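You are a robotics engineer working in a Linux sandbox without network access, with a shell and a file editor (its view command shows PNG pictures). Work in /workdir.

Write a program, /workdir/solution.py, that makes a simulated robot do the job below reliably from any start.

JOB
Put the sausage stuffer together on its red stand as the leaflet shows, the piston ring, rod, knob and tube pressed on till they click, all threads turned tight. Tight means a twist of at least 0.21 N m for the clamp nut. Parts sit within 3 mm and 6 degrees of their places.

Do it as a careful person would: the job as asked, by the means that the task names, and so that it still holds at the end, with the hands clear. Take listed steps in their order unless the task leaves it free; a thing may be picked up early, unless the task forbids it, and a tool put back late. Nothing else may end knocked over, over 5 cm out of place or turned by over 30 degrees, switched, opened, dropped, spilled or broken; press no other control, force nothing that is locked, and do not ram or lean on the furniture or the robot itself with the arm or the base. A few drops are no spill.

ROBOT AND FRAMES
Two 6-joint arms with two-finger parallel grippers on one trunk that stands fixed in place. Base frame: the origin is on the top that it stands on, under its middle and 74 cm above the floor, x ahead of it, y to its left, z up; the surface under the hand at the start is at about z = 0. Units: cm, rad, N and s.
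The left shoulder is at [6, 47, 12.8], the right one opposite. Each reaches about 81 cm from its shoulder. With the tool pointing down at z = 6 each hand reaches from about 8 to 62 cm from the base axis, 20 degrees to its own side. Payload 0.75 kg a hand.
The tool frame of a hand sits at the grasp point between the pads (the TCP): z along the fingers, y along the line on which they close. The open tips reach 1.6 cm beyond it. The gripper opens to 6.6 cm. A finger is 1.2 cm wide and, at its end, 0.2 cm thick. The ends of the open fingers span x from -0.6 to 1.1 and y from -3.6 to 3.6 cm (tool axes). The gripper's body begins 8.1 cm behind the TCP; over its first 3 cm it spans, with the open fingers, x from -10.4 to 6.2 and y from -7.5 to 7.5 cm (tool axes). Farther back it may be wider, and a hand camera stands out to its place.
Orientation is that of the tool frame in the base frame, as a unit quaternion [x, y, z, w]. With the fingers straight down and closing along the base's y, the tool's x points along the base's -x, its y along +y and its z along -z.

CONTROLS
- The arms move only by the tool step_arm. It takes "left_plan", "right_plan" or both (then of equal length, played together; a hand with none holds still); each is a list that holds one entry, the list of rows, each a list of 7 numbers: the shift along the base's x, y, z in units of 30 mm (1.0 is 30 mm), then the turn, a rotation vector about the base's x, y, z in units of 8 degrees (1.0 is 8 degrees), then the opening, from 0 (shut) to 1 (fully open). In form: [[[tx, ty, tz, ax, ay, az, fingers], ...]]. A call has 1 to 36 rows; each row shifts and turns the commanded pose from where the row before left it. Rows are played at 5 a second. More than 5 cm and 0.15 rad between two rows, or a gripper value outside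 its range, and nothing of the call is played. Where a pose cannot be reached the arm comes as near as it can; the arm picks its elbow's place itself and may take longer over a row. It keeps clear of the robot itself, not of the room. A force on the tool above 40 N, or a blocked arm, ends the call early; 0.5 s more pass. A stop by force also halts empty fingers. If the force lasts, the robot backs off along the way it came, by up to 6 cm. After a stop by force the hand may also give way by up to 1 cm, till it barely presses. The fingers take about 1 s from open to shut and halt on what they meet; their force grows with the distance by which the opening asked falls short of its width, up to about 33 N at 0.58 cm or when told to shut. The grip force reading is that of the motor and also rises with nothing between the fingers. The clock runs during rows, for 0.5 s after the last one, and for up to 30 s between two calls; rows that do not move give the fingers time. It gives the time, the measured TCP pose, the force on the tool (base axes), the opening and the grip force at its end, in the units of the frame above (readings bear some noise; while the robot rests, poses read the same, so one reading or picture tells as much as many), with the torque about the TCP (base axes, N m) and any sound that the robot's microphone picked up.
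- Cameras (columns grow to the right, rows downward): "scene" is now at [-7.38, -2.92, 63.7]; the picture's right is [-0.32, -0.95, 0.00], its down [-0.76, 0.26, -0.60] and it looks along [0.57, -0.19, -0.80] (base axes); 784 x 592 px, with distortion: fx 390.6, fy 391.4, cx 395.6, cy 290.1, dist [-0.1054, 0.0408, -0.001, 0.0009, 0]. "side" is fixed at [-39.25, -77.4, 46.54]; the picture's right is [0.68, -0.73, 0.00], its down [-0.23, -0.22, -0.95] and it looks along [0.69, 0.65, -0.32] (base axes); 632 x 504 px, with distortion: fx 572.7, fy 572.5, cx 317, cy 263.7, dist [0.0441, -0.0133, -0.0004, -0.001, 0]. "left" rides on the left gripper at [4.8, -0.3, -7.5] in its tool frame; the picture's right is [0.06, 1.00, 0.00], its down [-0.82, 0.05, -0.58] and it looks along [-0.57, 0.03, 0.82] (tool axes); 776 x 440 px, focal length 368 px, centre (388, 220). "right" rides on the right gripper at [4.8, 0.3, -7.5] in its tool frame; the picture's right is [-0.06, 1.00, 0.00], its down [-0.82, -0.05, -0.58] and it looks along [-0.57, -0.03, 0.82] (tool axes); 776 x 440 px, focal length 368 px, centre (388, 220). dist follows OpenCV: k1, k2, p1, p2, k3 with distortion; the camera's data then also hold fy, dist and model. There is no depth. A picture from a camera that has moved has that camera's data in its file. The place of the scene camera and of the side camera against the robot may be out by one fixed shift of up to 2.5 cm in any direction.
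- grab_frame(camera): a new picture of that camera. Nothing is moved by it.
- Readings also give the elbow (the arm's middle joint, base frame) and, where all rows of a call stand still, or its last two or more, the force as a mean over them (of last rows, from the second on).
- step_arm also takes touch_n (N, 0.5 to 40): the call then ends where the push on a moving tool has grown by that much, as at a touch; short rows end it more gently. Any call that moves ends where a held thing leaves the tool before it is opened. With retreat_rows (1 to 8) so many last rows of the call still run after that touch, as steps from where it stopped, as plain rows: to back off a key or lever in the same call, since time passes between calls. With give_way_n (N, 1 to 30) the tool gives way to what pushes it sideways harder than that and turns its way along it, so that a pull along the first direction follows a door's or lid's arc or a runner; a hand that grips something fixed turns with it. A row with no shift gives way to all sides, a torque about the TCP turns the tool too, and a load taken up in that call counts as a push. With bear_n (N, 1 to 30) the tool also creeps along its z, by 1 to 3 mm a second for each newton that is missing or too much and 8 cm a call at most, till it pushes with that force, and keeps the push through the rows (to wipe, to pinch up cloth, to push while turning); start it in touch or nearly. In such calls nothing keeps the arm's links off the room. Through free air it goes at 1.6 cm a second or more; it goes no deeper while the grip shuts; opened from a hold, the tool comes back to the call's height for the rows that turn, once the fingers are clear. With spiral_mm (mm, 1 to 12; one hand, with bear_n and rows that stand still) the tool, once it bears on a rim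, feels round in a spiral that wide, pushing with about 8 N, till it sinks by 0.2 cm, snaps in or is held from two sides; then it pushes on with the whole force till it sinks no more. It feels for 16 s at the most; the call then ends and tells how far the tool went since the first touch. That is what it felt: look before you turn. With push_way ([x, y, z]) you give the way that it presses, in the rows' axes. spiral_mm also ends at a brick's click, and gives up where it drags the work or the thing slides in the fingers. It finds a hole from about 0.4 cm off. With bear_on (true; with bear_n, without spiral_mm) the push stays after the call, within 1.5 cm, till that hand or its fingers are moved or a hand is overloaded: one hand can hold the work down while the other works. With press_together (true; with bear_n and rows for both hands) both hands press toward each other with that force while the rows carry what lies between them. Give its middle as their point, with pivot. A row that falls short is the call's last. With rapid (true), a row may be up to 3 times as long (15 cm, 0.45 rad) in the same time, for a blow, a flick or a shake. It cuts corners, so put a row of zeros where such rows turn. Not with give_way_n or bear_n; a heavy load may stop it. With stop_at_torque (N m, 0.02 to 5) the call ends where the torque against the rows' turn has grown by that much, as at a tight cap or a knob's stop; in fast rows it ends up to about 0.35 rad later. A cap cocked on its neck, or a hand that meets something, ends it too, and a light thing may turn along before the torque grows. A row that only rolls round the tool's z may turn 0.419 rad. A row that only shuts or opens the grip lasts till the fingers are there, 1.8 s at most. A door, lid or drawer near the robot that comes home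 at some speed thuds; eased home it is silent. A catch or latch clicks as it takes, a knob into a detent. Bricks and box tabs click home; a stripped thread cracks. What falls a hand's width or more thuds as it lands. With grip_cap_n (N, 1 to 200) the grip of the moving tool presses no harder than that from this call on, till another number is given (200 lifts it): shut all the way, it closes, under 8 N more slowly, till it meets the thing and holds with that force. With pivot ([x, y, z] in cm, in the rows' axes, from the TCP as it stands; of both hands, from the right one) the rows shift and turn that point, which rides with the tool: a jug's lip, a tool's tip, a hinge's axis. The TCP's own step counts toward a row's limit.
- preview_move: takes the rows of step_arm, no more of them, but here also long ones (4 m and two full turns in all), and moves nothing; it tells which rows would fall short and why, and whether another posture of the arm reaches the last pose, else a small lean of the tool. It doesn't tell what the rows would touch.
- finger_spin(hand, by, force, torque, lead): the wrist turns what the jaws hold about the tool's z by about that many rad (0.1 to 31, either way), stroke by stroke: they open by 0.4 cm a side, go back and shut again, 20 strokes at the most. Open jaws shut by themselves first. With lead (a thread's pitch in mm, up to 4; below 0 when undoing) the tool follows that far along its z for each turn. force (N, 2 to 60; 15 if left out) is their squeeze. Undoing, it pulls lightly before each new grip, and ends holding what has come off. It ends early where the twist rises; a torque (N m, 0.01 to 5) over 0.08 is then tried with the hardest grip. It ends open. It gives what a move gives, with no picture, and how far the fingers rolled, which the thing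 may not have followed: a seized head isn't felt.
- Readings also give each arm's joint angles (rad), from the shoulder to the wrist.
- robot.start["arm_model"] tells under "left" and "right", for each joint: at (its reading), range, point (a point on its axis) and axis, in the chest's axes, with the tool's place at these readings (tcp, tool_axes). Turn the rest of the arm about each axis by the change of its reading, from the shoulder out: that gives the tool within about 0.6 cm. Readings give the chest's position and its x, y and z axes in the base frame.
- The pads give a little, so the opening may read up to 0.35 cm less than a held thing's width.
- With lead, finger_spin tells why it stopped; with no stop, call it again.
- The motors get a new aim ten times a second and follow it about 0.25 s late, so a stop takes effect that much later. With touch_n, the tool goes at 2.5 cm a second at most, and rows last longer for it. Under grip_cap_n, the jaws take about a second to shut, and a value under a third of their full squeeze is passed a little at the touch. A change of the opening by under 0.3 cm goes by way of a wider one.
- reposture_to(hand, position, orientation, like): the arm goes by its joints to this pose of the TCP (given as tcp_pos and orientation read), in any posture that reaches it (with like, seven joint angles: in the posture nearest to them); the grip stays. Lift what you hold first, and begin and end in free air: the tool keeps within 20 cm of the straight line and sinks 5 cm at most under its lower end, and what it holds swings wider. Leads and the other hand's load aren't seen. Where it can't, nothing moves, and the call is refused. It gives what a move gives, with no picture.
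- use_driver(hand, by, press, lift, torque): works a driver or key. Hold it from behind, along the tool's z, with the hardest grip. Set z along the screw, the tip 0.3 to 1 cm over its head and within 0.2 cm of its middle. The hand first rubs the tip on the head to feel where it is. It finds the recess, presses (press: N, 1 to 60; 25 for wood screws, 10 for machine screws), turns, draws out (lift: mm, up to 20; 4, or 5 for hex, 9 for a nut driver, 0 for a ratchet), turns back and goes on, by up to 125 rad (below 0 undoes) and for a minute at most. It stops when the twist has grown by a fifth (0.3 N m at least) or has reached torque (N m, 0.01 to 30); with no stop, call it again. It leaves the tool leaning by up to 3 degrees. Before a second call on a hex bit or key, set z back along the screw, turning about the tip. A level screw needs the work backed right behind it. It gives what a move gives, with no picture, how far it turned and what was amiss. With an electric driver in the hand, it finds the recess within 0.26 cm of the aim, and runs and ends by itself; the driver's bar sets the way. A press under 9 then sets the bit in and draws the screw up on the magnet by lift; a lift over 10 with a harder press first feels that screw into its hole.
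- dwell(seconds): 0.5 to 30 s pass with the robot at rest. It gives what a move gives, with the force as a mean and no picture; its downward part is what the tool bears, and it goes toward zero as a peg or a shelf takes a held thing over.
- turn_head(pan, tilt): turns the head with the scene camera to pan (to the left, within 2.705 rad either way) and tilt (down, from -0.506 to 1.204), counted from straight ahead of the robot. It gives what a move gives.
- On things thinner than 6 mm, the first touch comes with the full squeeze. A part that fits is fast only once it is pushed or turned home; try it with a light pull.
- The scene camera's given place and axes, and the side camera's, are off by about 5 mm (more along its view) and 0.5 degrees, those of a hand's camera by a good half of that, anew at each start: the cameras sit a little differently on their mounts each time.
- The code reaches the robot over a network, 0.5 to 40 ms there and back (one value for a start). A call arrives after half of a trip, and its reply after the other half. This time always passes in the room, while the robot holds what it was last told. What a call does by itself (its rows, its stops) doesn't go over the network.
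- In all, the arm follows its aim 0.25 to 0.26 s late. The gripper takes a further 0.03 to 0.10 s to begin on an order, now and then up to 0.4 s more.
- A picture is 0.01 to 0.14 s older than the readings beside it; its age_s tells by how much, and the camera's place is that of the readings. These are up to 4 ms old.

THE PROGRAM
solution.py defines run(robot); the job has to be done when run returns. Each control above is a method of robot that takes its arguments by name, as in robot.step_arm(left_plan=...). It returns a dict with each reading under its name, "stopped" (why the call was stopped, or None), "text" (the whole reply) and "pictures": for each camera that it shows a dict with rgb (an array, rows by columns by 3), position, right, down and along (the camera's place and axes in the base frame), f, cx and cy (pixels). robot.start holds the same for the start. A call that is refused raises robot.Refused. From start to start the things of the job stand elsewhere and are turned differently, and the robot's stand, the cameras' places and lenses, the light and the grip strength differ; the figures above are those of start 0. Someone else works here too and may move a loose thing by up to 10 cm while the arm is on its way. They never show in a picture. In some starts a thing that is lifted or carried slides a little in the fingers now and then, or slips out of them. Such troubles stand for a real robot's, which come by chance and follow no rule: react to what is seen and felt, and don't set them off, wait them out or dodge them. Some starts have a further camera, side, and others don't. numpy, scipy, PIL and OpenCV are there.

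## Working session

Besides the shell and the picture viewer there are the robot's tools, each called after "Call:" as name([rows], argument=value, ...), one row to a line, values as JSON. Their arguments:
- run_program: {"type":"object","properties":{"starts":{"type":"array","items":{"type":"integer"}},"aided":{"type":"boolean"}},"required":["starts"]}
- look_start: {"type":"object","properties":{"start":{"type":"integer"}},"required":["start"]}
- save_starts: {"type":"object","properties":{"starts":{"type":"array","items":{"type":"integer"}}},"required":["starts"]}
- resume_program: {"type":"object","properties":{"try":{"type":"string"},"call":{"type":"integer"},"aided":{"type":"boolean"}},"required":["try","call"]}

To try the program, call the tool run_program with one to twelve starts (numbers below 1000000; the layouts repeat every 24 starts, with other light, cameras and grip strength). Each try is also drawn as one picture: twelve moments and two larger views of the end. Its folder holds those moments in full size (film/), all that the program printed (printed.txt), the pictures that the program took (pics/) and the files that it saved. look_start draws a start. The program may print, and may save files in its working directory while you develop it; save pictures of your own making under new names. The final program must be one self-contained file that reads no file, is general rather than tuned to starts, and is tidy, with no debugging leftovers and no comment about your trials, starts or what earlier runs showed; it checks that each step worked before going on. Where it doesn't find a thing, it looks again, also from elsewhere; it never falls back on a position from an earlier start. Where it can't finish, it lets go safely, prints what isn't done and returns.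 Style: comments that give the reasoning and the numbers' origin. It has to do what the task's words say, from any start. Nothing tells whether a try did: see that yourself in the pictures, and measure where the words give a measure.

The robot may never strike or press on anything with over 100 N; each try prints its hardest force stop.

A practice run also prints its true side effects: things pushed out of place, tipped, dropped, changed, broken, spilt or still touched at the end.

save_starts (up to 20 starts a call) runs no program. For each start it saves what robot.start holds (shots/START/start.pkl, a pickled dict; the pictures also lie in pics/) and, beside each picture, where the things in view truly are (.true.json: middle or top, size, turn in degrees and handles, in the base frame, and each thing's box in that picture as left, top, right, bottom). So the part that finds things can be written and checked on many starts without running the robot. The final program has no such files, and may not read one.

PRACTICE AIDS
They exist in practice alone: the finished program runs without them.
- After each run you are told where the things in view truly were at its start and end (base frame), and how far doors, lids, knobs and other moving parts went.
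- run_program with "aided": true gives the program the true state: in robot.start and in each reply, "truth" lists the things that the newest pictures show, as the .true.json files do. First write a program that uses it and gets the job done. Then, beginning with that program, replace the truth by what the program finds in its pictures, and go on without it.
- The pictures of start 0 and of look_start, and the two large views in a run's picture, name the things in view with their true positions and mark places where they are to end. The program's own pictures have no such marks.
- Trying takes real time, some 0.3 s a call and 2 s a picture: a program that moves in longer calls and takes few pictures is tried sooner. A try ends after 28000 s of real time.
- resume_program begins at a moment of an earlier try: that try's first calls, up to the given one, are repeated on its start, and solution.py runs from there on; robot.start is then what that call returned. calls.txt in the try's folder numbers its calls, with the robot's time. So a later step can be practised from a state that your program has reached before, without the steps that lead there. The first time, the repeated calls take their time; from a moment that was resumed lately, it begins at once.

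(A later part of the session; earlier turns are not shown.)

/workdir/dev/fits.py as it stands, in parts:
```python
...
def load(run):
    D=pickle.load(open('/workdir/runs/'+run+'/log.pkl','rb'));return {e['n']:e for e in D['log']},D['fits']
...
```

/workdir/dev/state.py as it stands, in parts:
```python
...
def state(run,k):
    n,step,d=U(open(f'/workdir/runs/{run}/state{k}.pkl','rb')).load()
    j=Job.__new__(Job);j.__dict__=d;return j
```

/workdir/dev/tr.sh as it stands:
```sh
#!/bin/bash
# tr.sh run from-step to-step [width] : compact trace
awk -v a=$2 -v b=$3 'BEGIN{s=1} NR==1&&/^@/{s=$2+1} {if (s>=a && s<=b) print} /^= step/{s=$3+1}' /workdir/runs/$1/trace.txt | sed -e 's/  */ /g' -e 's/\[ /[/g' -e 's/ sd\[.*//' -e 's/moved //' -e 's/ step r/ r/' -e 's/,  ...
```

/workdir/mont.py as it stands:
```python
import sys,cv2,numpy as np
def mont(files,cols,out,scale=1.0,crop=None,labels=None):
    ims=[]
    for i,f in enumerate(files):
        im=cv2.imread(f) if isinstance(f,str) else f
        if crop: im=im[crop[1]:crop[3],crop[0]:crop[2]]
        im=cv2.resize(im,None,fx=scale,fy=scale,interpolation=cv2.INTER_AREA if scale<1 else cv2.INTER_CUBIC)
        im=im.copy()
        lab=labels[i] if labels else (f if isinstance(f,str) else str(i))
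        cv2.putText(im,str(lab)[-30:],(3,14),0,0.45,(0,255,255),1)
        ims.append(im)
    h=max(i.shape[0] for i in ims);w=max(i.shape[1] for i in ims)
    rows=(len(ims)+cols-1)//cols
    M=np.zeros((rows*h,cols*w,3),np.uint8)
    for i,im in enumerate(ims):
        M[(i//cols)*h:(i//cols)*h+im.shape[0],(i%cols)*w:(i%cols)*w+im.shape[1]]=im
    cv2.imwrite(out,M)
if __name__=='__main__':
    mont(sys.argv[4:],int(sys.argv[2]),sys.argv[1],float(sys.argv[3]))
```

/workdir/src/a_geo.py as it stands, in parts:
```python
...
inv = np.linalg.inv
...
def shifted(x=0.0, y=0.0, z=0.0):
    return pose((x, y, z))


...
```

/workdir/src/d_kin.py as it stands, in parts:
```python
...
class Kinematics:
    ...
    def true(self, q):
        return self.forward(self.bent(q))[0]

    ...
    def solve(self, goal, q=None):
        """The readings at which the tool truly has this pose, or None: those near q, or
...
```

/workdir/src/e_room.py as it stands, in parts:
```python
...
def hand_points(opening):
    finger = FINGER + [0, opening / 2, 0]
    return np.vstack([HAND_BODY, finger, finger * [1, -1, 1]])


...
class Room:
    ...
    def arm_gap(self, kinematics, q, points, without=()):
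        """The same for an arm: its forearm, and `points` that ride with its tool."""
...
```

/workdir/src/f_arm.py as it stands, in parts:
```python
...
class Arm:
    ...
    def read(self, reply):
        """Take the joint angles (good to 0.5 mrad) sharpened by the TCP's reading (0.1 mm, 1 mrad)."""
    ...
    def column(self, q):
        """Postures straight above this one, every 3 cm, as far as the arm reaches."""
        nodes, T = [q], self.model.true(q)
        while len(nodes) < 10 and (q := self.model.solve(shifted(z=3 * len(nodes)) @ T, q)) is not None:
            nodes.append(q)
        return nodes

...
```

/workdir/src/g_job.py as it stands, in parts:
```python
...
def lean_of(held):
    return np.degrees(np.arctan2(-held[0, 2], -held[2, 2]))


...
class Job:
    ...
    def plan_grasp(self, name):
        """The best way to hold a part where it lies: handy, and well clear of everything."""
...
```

```bash
cd /workdir; grep -n "^= step" runs/023_start100/trace.txt; tail -50 runs/023_start100/trace.txt | cut -c1-230 | grep -v "fit loose" | head -40
```

```text
11:= step 1 ('calibrate',) done at call 21 cpu8
34:= step 2 ('survey',) done at call 29 cpu15
77:= step 3 ('mount', 'seal') done at call 54 cpu18
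119:= step 4 ('mount', 'piston') done at call 78 cpu21
165:= step 5 ('mount', 'ring') done at call 102 cpu25
204:= step 6 ('mount', 'rod') done at call 119 cpu27
251:= step 7 ('mount', 'barrel') done at call 142 cpu30
318:= step 8 ('mount', 'yoke') done at call 173 cpu33
335:= step 9 ('mount', 'bush') done at call 173 cpu40
337:= step 10 ('leave',) done at call 174 cpu40
    fit sight_stand stand share 1.00 moved mm[-0.59 -0.29 -0.22] deg[-0.05  0.07  0.02] at[-0.06 -0.03 -0.02] axis[0.07 0.05]
  #163 t249.1 step r1  p[35.78, -20.47, 23.1] F[12.4, 11.1, 4.2] Mz-0.03 q6 -0.819 w3.92 g33.0 
    settled [-0.21 -0.   -0.02]
  #164 t250.4 step r4  p[35.7, -20.51, 21.87] F[0.3, -0.5, 5.6] Mz-0.07 q6 -0.82 w3.92 g32.9 
    lower to 2.31: 2.33 aside(base) [-0.81 -0.11  0.  ]
> enter [1.2] cpu32
  #165 pic truth [('yoke', [-0.1, 0.08, 20.4], 0, -90.0), ('believed', [-0.12, -0.02, 20.51])]
    fit firm yoke share 0.89 moved mm[-0.26  0.4  -1.15] deg[ 0.77  0.07 -0.12] at[-0.12 -0.03 19.91] axis[-0.01 -0.04]
    fit sight_stand stand share 1.00 moved mm[-0.2  -0.38 -0.18] deg[-0.04  0.04 -0.  ] at[-0.02 -0.04 -0.02] axis[0.04 0.04]
  #166 t251.6 step r1  p[35.75, -20.48, 21.24] F[0.0, -2.9, 6.3] Mz-0.03 q6 -0.822 w3.92 g33.1 
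  #167 t253.0 step r4  p[35.8, -20.48, 21.05] F[-0.7, -3.2, 2.3] Mz-0.02 q6 -0.817 w3.92 g32.9 
    settled [-0.12  0.08 -0.97]
  #168 t254.1 step r3  p[35.8, -20.5, 20.83] F[3.3, 2.9, 24.1] Mz-0.02 q6 -0.819 w3.92 g33.3 
    lower to 0.35: 1.28 aside(base) [ 0.08  0.08 -0.  ]
> rub [0.35] cpu33
  #169 t258.1 step r17  p[35.84, -20.52, 19.94] F[8.1, 6.0, 0.1] Mz-0.03 q6 -0.817 w3.92 g32.9 
< rub 0.39914763126363884
  #170 t259.0 step r2  p[35.86, -20.53, 19.62] F[10.6, 8.4, 5.6] Mz-0.01 q6 -0.819 w3.92 g33.2 
    lower to -0.30: 0.09 aside(base) [ 0.45 -0.28 -0.  ]
> let_go [6] cpu33
  #171 t260.0 step r2  p[35.79, -20.5, 19.61] F[-4.7, -4.1, -5.6] Mz0.01 q6 -0.82 w5.04 g0.1 
  #172 t261.9 step r7  p[35.78, -20.51, 25.84] F[-8.3, -9.7, -7.7] Mz-0.04 q6 -0.82 w5.04 g0.0 
  #173 pic truth [('yoke', [0.1, 0.08, 18.2], 0, -90.0)]
    fit sight_stand stand share 0.94 moved mm[-0.35 -0.76 -0.29] deg[-0.07  0.06 -0.03] at[-0.03 -0.08 -0.03] axis[0.06 0.08]
    fit check yoke share 0.95 moved mm[ 0.27 -0.33  1.15] deg[-0.08 -0.11 -0.03] at[ 0.01 -0.09 17.69] axis[-0.05  0.16]
    fit sight_stand stand share 0.94 moved mm[-0.36 -0.76 -0.32] deg[-0.08  0.07 -0.03] at[-0.04 -0.08 -0.03] axis[0.07 0.08]
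    fit check rod share 0.77 moved mm[0.18 0.21 0.  ] deg[ 0.07  0.04 -0.  ] at[-0.08 -0.11  6.93] axis[0.1  0.12]
= step 8 ('mount', 'yoke') done at call 173 cpu33
> pick ['bush'] cpu33
mount bush: there is no clear way for the arm
> pick ['bush'] cpu34
mount bush: there is no clear way for the arm
> pick ['bush'] cpu35
mount bush: there is no clear way for the arm
> pick ['bush'] cpu36
mount bush: there is no clear way for the arm
> pick ['bush'] cpu36
mount bush: there is no clear way for the arm
> pick ['bush'] cpu37
mount bush: there is no clear way for the arm
```

```bash
cd /workdir; cat dev/fits.py; cat dev/state.py; ls runs/023_start105/pics | head -40; ls runs/023_start105
```

```text
# fits.py RUN NAME [who] [box] [scale] [cols]: draw logged fits
exec(open('/workdir/dev/lib.py').read())
def load(run):
    D=pickle.load(open('/workdir/runs/'+run+'/log.pkl','rb'));return {e['n']:e for e in D['log']},D['fits']
def picture_of(L,f):
    d=list(L[f['n']]['pics'].values())[0];d=dict(d,rgb=cv2.imdecode(d['rgb'],1))
    p=Picture(d,f['camera'],f['mount'] if 'dist' not in d or d['dist'] is None else None,f['width']);p.table=f['table'];return p
def others_of(f): return [(SOLIDS[n],T) for n,T in f['others'] if n]
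if __name__=='__main__':
    a=sys.argv+[None]*5;ims=[]
    for run in a[1].split(','):
        L,F=load(run)
        for f in F:
            if f['name'] in a[2].split(',') and f['n'] and (a[3] in (None,'all') or f['who'] in a[3].split(',') or str(f['n']) in a[3].split(',')):
                p=picture_of(L,f);im=drawn(p,[(SOLIDS[f['name']],f['T'])],int(a[5] or 1),box=int(a[4]) if a[4] and a[4]!='0' else None,others=others_of(f))
                cv2.putText(im,f"{run[4:]} #{f['n']} {f['who']} {f['share']:.2f}",(3,14),0,.45,(0,255,0));ims.append(im)
    c=int(a[6] or 2);ims+=[ims[0]*0]*(-len(ims)%c)
    cv2.imwrite('/workdir/v/a.png',np.vstack([np.hstack(ims[i:i+c]) for i in range(0,len(ims),c)]))
# state.py: load a saved Job state offline
exec(open('/workdir/dev/lib.py').read())
class U(pickle.Unpickler):
    def persistent_load(s,k): return None if k=='robot' else globals()[k]
def state(run,k):
    n,step,d=U(open(f'/workdir/runs/{run}/state{k}.pkl','rb')).load()
    j=Job.__new__(Job);j.__dict__=d;return j
000_left.json
000_left.png
000_right.json
000_right.png
000_scene.json
000_scene.png
000_side.json
000_side.png
001_scene.json
001_scene.png
003_right.json
003_right.png
006_right.json
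006_right.png
008_right.json
008_right.png
011_right.json
011_right.png
013_right.json
013_right.png
016_right.json
016_right.png
018_right.json
018_right.png
021_right.json
021_right.png
023_right.json
023_right.png
026_right.json
026_right.png
029_right.json
029_right.png
031_right.json
031_right.png
034_right.json
034_right.png
036_right.json
036_right.png
039_right.json
039_right.png
calls.txt
film
film.png
log.pkl
pics
printed.txt
solution.py
state2.pkl
state3.pkl
state4.pkl
state5.pkl
state6.pkl
state8.pkl
trace.txt
```

```bash
cd /workdir; python dev/fits.py 023_start105 barrel 114,119,121,124 0 1 2; python - <<'E'
exec(open('/workdir/dev/lib.py').read())
D=pickle.load(open('/workdir/runs/023_start105/log.pkl','rb'))
for e in D['log']:
    if e['n'] in (118,119,120,121): print(e['n'], e['r']['text'][:900]); print([t for t in e['r'].get('truth',[]) if 'barrel' in t['name']])
E
```

```text
118 t: 185.2
left_tcp_pos: [30.04, 46.99, 33.87]
left_orientation: [0.0, 1.0, 0.003, -0.003]
left_force: [0.6, -0.1, -0.3]
left_ft_torque: [-0.02, 0.01, 0.02]
left_gripper_width: 6.61
left_finger_force: 0.1
left_joint angles: [0.005, -0.323, 0.0, 1.529, -0.005, 1.943, 0.002]
left_elbow: [2.12, 46.99, 43.11]
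right_tcp_pos: [30.33, 1.94, 12.94]
right_orientation: [-0.477, 0.865, 0.101, 0.12]
right_force: [-0.7, -2.2, -9.5]
right_ft_torque: [0.25, -0.17, -0.03]
right_gripper_width: 5.96
right_finger_force: 25.1
right_joint angles: [1.098, 0.469, 0.0, 1.265, 0.037, 1.094, 0.077]
right_elbow: [14.59, -30.21, 36.91]
right joints allow a turn about the tool's z of: [2.967, -3.142]
chest position: [-0.04, -0.02, 12.79]
chest axes: [[1.0, 0.0, 0.0], [0.0, 1.0, 0.0], [0.0, 0.0, 1.0]]
head pan, tilt: [-0.469, 1.021]
[{'name': 'stuffer barrel', 'centre': [30.1, 2.8, 8.8], 'size': [6.0, 6.0, 12.5], 'yaw': -96.0, 'tilt': 0, 'foot_top_z': [2.6, 15.1]}]
119 taken
[{'name': 'stuffer barrel', 'centre': [30.1, 2.8, 8.8], 'size': [6.0, 6.0, 12.5], 'yaw': -96.0, 'tilt': 0, 'foot_top_z': [2.6, 15.1]}]
120 t: 191.8
left_tcp_pos: [30.04, 46.99, 33.86]
left_orientation: [0.0, 1.0, 0.003, -0.003]
left_force: [0.6, 0.3, 0.2]
left_ft_torque: [0.03, 0.0, 0.01]
left_gripper_width: 6.61
left_finger_force: 0.0
left_joint angles: [0.005, -0.323, 0.0, 1.529, -0.005, 1.943, 0.002]
left_elbow: [2.2, 47.02, 43.08]
right_tcp_pos: [30.62, -16.15, 34.29]
right_orientation: [-0.514, 0.841, 0.116, 0.122]
right_force: [8.7, 10.1, 9.9]
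right_ft_torque: [-0.22, 0.2, 0.09]
right_gripper_width: 5.96
right_finger_force: 24.3
right_joint angles: [0.819, -0.023, 0.0, 1.246, 0.157, 1.616, -0.25]
right_elbow: [9.6, -43.1, 42.9]
right joints allow a turn about the tool's z of: [3.316, -2.793]
chest position: [-0.04, -0.02, 12.79]
chest axes: [[1.0, 0.0, 0.0], [0.0, 1.0, 0.0], [0.0, 0.0, 1.0]]
head pan, tilt: [-0.469, 1.021]
[{'name': 'stuffer barrel', 'centre': [30.9, -15.8, 27.1], 'size': [6.0, 6.0, 12.5], 'yaw': -91.0, 'tilt': 0, 'foot_top_z': [20.8, 33.4]}]
121 taken
[{'name': 'stuffer barrel', 'centre': [30.9, -15.8, 27.1], 'size': [6.0, 6.0, 12.5], 'yaw': -91.0, 'tilt': 0, 'foot_top_z': [20.8, 33.4]}]
```

View /workdir/v/a.png

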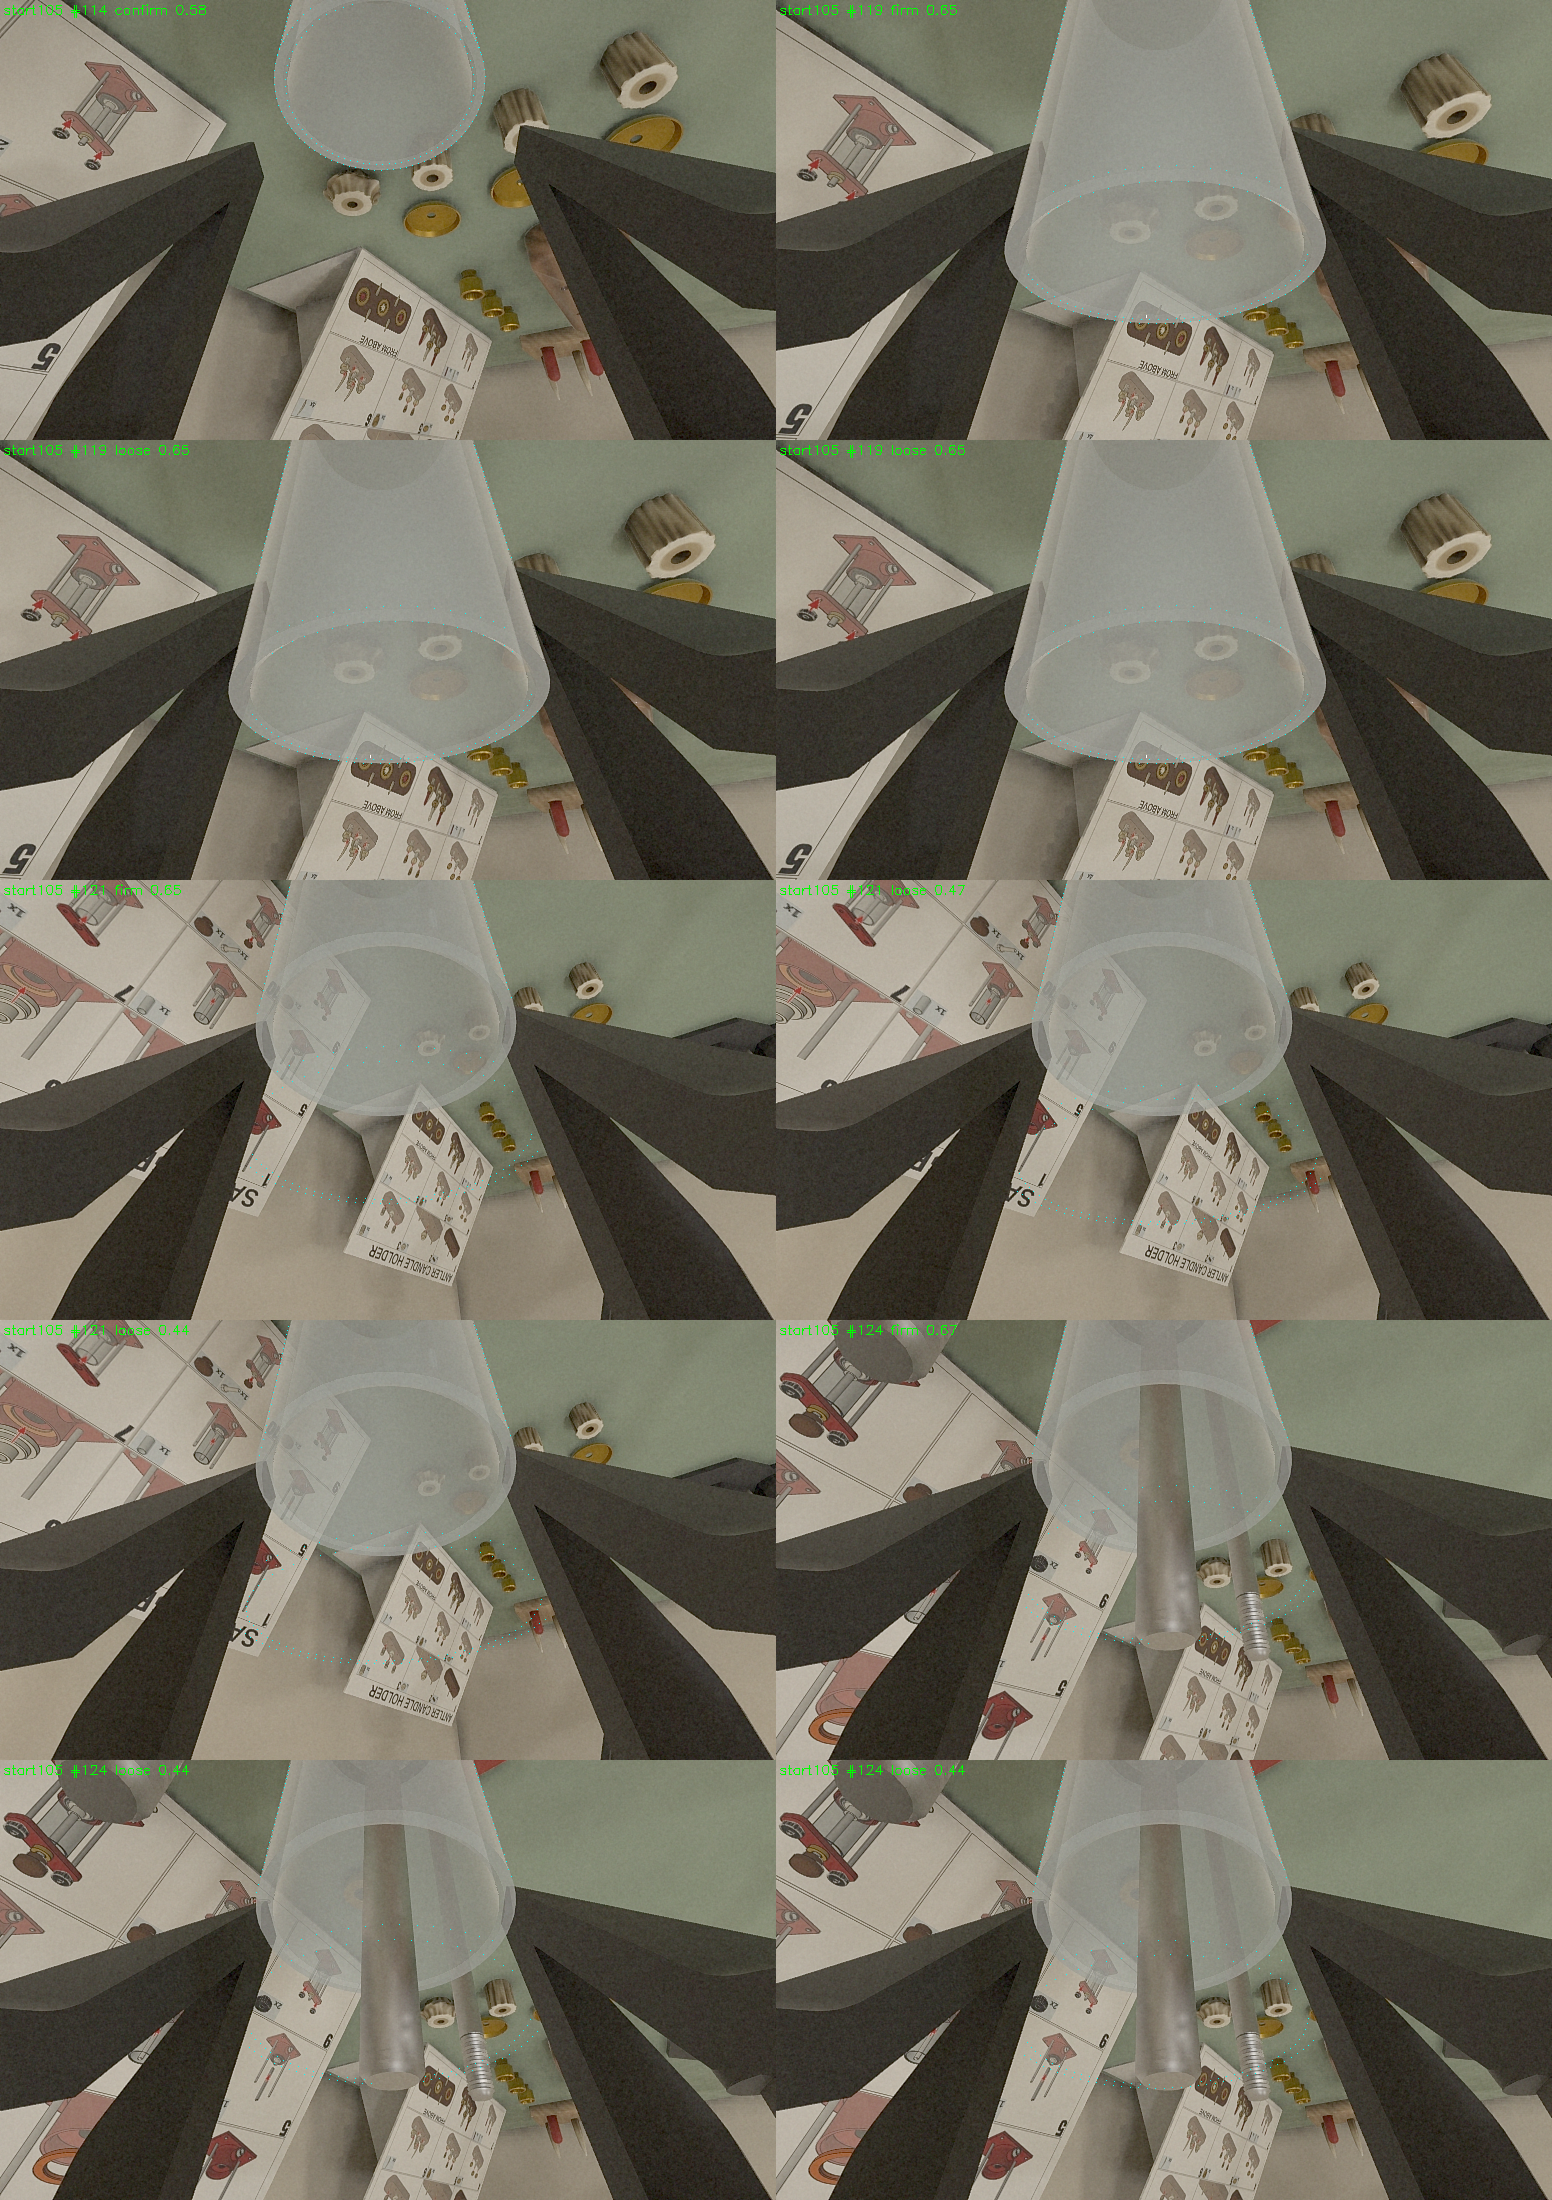

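```bash
cd /workdir; dev/tr.sh 023_start105 7 8 170 | grep -v "fit loose" | grep -v sight_stand | grep -v " r4 " | sed -n '68,105p'; echo ...;  dev/tr.sh 023_start105 7 8 170 | grep -v "fit loose" | grep -v sight_stand | grep -v " r4 " | tail -42
```

```text
 #160 t255.1 r2 p[18.9 -2.93 10.2] F[-0.3 -3.0 -0.2] Mz-0.05 q6 0.024 w5.96 g25.3 
 #161 t256.2 r3 p[18.84 -2.96 12.64] F[0.1 -2.3 -7.9] Mz-0.03 q6 0.028 w5.92 g24.7 
> bring [18.5]
 #162 pic truth [(barrel [-12.2 13.68 6.3] 1 171.0) (believed [-12.3 13.62 8.63])]
 fit firm barrel share 0.35 mm[1.74 -1.5 0.55] deg[-0.84 -1.21 -0.02] at[-12.11 13.47 2.43] axis[-1.36 0.84]
 #163 t262.6 r23 p[30.75 -16.22 34.08] F[9.0 9.1 9.8] Mz0.06 q6 -0.253 w5.9 g24.6 
 #164 pic truth [(barrel [0.1 -0.02 27.4] 0 161.0) (believed [0.09 -0.02 29.92])]
 fit firm barrel share 0.36 mm[1.49 -1.83 0.9 ] deg[-1.08 -1.07 -0.03] at[0.1 -0.03 23.71] axis[-0.06 0.06]
 #165 t264.6 r5 p[30.78 -16.28 27.5] F[9.6 9.1 6.2] Mz0.02 q6 -0.276 w5.9 g25.1 
 lower to 12.00: 12.01 aside(base) [0.13 -1.59 0. ]
 #166 t266.3 r6 p[30.95 -16.19 18.81] F[1.9 1.3 5.8] Mz0.06 q6 -0.318 w5.9 g25.0 
> enter [1.6]
 #167 pic truth [(barrel [0.1 -0.02 12.1] 0 161.0) (believed [0.12 -0.0 14.68])]
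 fit firm barrel share 0.46 mm[1.44 -1.87 1.41] deg[-1.09 -1.04 -0.02] at[0.12 -0.03 8.48] axis[0.03 0.22]
 #168 t267.5 r1 p[31.04 -16.03 18.06] F[4.3 2.0 18.5] Mz0.15 q6 -0.321 w5.9 g25.1 
mount barrel: something is in the hands way
> bring [18.5]
 #174 pic truth [(barrel [0.1 -0.02 11.4] 0 163.0) (believed [0.18 -0.02 13.88])]
 fit firm barrel share 0.43 mm[1.42 -2.06 1.66] deg[-1.19 -1.06 -0.05] at[0.25 0.03 7.66] axis[-0.72 -0.49]
 #175 t278.7 r13 p[30.5 -16.16 33.56] F[-8.7 -8.9 -12.7] Mz-0.05 q6 -0.253 w5.89 g24.7 
 #176 pic truth [(barrel [-0.2 0.08 27.0] 1 163.0) (believed [-0.17 0.02 29.52])]
 fit firm barrel share 0.44 mm[1.21 -2.13 1.88] deg[-1.24 -0.9 -0.02] at[-0.22 -0. 23.29] axis[0.34 0.2 ]
 #177 t280.8 r5 p[30.66 -16.34 27.64] F[8.2 9.9 6.2] Mz0.07 q6 -0.284 w5.89 g24.5 
 lower to 12.00: 12.23 aside(base) [-1.26 -1.47 0. ]
 #178 t282.6 r6 p[30.86 -16.27 18.99] F[1.7 1.3 5.8] Mz0.05 q6 -0.326 w5.89 g24.2 
> enter [1.6]
 #179 pic truth [(barrel [0.0 -0.02 12.4] 0 163.0) (believed [0.04 -0.09 14.95])]
 fit firm barrel share 0.43 mm[0.86 -2.33 2.1 ] deg[-1.36 -0.69 -0.02] at[0.01 -0.13 8.72] axis[0.18 0.25]
 #180 t284.0 r2 p[31.02 -16.08 17.97] F[2.7 1.2 18.6] Mz0.14 q6 -0.33 w5.89 g24.5 
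mount barrel: something is in the hands way
> bring [18.5]
 #186 pic truth [(barrel [0.1 0.08 11.4] 1 163.0) (believed [0.27 0.11 13.94])]
 fit firm barrel share 0.44 mm[0.4 -2.68 2.14] deg[-1.56 -0.39 -0.03] at[0.31 0.18 7.7 ] axis[-0.47 -0.74]
 SLID barrel mm[4.37 -1.1 -3.38] deg[0.8 2.82 -0.03]
 #187 t295.2 r13 p[30.56 -16.41 33.85] F[-0.5 0.9 -8.4] Mz-0.14 q6 -0.267 w5.89 g23.9 
 #188 pic truth [(barrel [0.0 -0.22 27.3] 0 163.0) (believed [-0.06 -0.24 29.81])]
 fit firm barrel share 0.39 mm[-0.04 0.12 0.01] deg[0.01 0.07 0. ] at[-0.06 -0.23 23.56] axis[-0. 0.02]
 #189 t297.2 r5 p[30.85 -16.16 27.71] F[9.1 8.5 6.6] Mz0.02 q6 -0.291 w5.89 g24.3 
...
 fit firm barrel share 0.91 mm[-0.89 -0.04 -0.1 ] deg[-0.03 0.48 -0.01] at[0.06 -0.1 7.78] axis[0.19 0.17]
 SLID barrel mm[1.9 -0.18 -3.51] deg[0.03 2.3 -0.11]
 #499 t679.8 r1 p[30.98 -17.73 17.03] F[2.3 1.3 3.0] Mz0.26 q6 2.002 w5.87 g24.6 
 settled [0. 0.31 1.24]
 lower to 0.75: 1.61 aside(base) [4.48 1.11 -0. ]
 #509 t693.1 r3 p[31.13 -17.81 17.51] F[1.3 -1.2 -8.8] Mz0.34 q6 1.974 w5.87 g24.7 
 lower to 2.60: 2.63 aside(base) [1.05 -0.18 -0. ]
 #510 pic truth [(barrel [0.2 -0.02 14.0] 2 65.0) (believed [0.2 -0.07 13.94])]
 fit firm barrel share 0.94 mm[-1.33 -0.13 -0.02] deg[-0.09 0.81 -0.01] at[0.06 -0.1 7.69] axis[0.81 0.26]
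 SLID barrel mm[1.28 -0.17 -2.93] deg[0.03 2. -0.1 ]
 #511 t694.2 r1 p[31.0 -17.95 16.87] F[1.8 2.3 3.9] Mz0.22 q6 2.051 w5.87 g24.9 
 settled [-0.11 -0.42 -0.12]
 lower to 0.75: 1.61 aside(base) [2.99 1.82 -0. ]
 #513 t696.7 r3 p[30.97 -17.83 17.52] F[0.0 -0.9 -7.9] Mz0.34 q6 2.03 w5.87 g25.2 
 lower to 2.60: 2.67 aside(base) [-0.04 1.22 -0. ]
 #514 pic truth [(barrel [0.0 0.08 14.0] 1 66.0) (believed [0.04 -0.02 13.98])]
 fit firm barrel share 0.92 mm[-1.85 -0.34 -0.08] deg[-0.19 1.03 0. ] at[-0.15 -0.05 7.72] axis[1. 0.13]
 #515 t697.8 r1 p[31.16 -17.94 16.92] F[1.6 2.3 3.0] Mz0.25 q6 2.075 w5.87 g24.7 
 settled [-0.08 0. 0.12]
 lower to 0.75: 1.51 aside(base) [4.45 0.74 -0. ]
 #517 t700.3 r3 p[31.16 -17.84 17.59] F[1.0 -0.7 -8.5] Mz0.37 q6 2.053 w5.87 g24.7 
 lower to 2.60: 2.71 aside(base) [0.89 0.93 -0. ]
 #518 pic truth [(barrel [0.2 0.08 14.1] 2 66.0) (believed [0.23 -0.02 14.03])]
 fit firm barrel share 0.94 mm[-3.11 -0.56 -0.15] deg[-0.32 1.75 -0. ] at[0.12 -0.06 7.78] axis[0.51 0.25]
 SLID barrel mm[2.24 -0.25 -5.21] deg[0.06 3.28 -0.14]
 #519 t701.5 r1 p[31.12 -17.98 16.92] F[2.8 2.3 4.0] Mz0.27 q6 2.136 w5.87 g24.7 
 settled [0.44 0.16 -1.92]
 #521 t704.0 r3 p[31.29 -17.73 16.48] F[-1.9 -1.2 14.5] Mz0.16 q6 2.161 w5.89 g24.7 
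 lower to 0.75: 1.58 aside(base) [4.06 0.9 -0. ]
 #522 t705.2 r3 p[31.06 -18.01 17.5] F[1.4 -1.4 -8.6] Mz0.32 q6 2.114 w5.87 g25.0 
 lower to 2.60: 2.64 aside(base) [0.3 -0.77 0. ]
 #523 pic truth [(barrel [0.0 -0.02 14.0] 2 65.0) (believed [0.1 -0.14 13.96])]
 fit firm barrel share 0.94 mm[-1.49 -0.31 0.02] deg[-0.19 0.9 -0. ] at[-0.04 -0.16 7.71] axis[0.84 0.13]
mount barrel: the barrel needs another grip
= step 7 (mount barrel) done at call 523
> lay_down []
 #524 t713.8 r33 p[28.89 -1.62 13.68] F[0.2 1.7 3.2] Mz-0.17 q6 2.093 w5.87 g25.3 
 #525 t715.8 r7 p[29.08 -1.72 9.83] F[1.0 3.5 3.2] Mz0.19 q6 2.232 w5.87 g25.1 
 #526 t716.7 r2 p[29.2 -1.76 9.85] F[-1.4 -1.9 -2.3] Mz-0.23 q6 2.231 w6.61 g0.0 
 #527 t718.5 r6 p[29.21 -1.6 15.09] F[0.7 -2.1 -7.5] Mz0.3 q6 2.073 w6.61 g0.0 
 #528 t722.7 r17 p[28.62 -30.45 34.49] F[-0.5 -0.5 -7.6] Mz-0.07 q6 0.623 w6.61 g0.1 
= step 8 (leave,) done at call 528
```

```bash
cd /workdir; cat > /tmp/t1.py <<'E'
exec(open('/workdir/dev/state.py').read())
j=state('023_start100',8);arm=j.arm
print(j.parts['bush'][:3,3],j.room.leaflet_foot)
T,held,grip=j.plan_grasp('bush');print(lean_of(held),(T@inv(held)).round(2))
rise=j.rise('bush',T@inv(held));q=arm.model.solve(shifted(z=rise)@T@inv(held));print(rise,q)
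pts=hand_points(5.04)
for name,col in (('up',arm.column(arm.q)),('down',arm.column(q))):
    print(name,[(round(arm.model.true(c)[2,3],1),round(j.room.arm_gap(arm.model,c,pts,['clutter']),2)) for c in col])
print(arm.q)
E
python /tmp/t1.py
```

```text
[31.33  5.35 -0.05] 52.6
7.016709298534876e-15 [[-0.5  -0.87  0.   31.48]
 [-0.87  0.5  -0.    5.61]
 [ 0.   -0.   -1.    2.85]
 [ 0.    0.    0.    1.  ]]
3.2003585565570956 [1.12 1.01 0.49 0.02 1.65 0.1 ]
up [(np.float64(25.9), np.float64(2.26)), (np.float64(28.9), np.float64(5.0)), (np.float64(31.9), np.float64(5.0)), (np.float64(34.9), np.float64(5.0))]
down [(np.float64(6.1), np.float64(2.5))]
[ 0.72  0.14  1.29  0.    1.71 -0.82]
```

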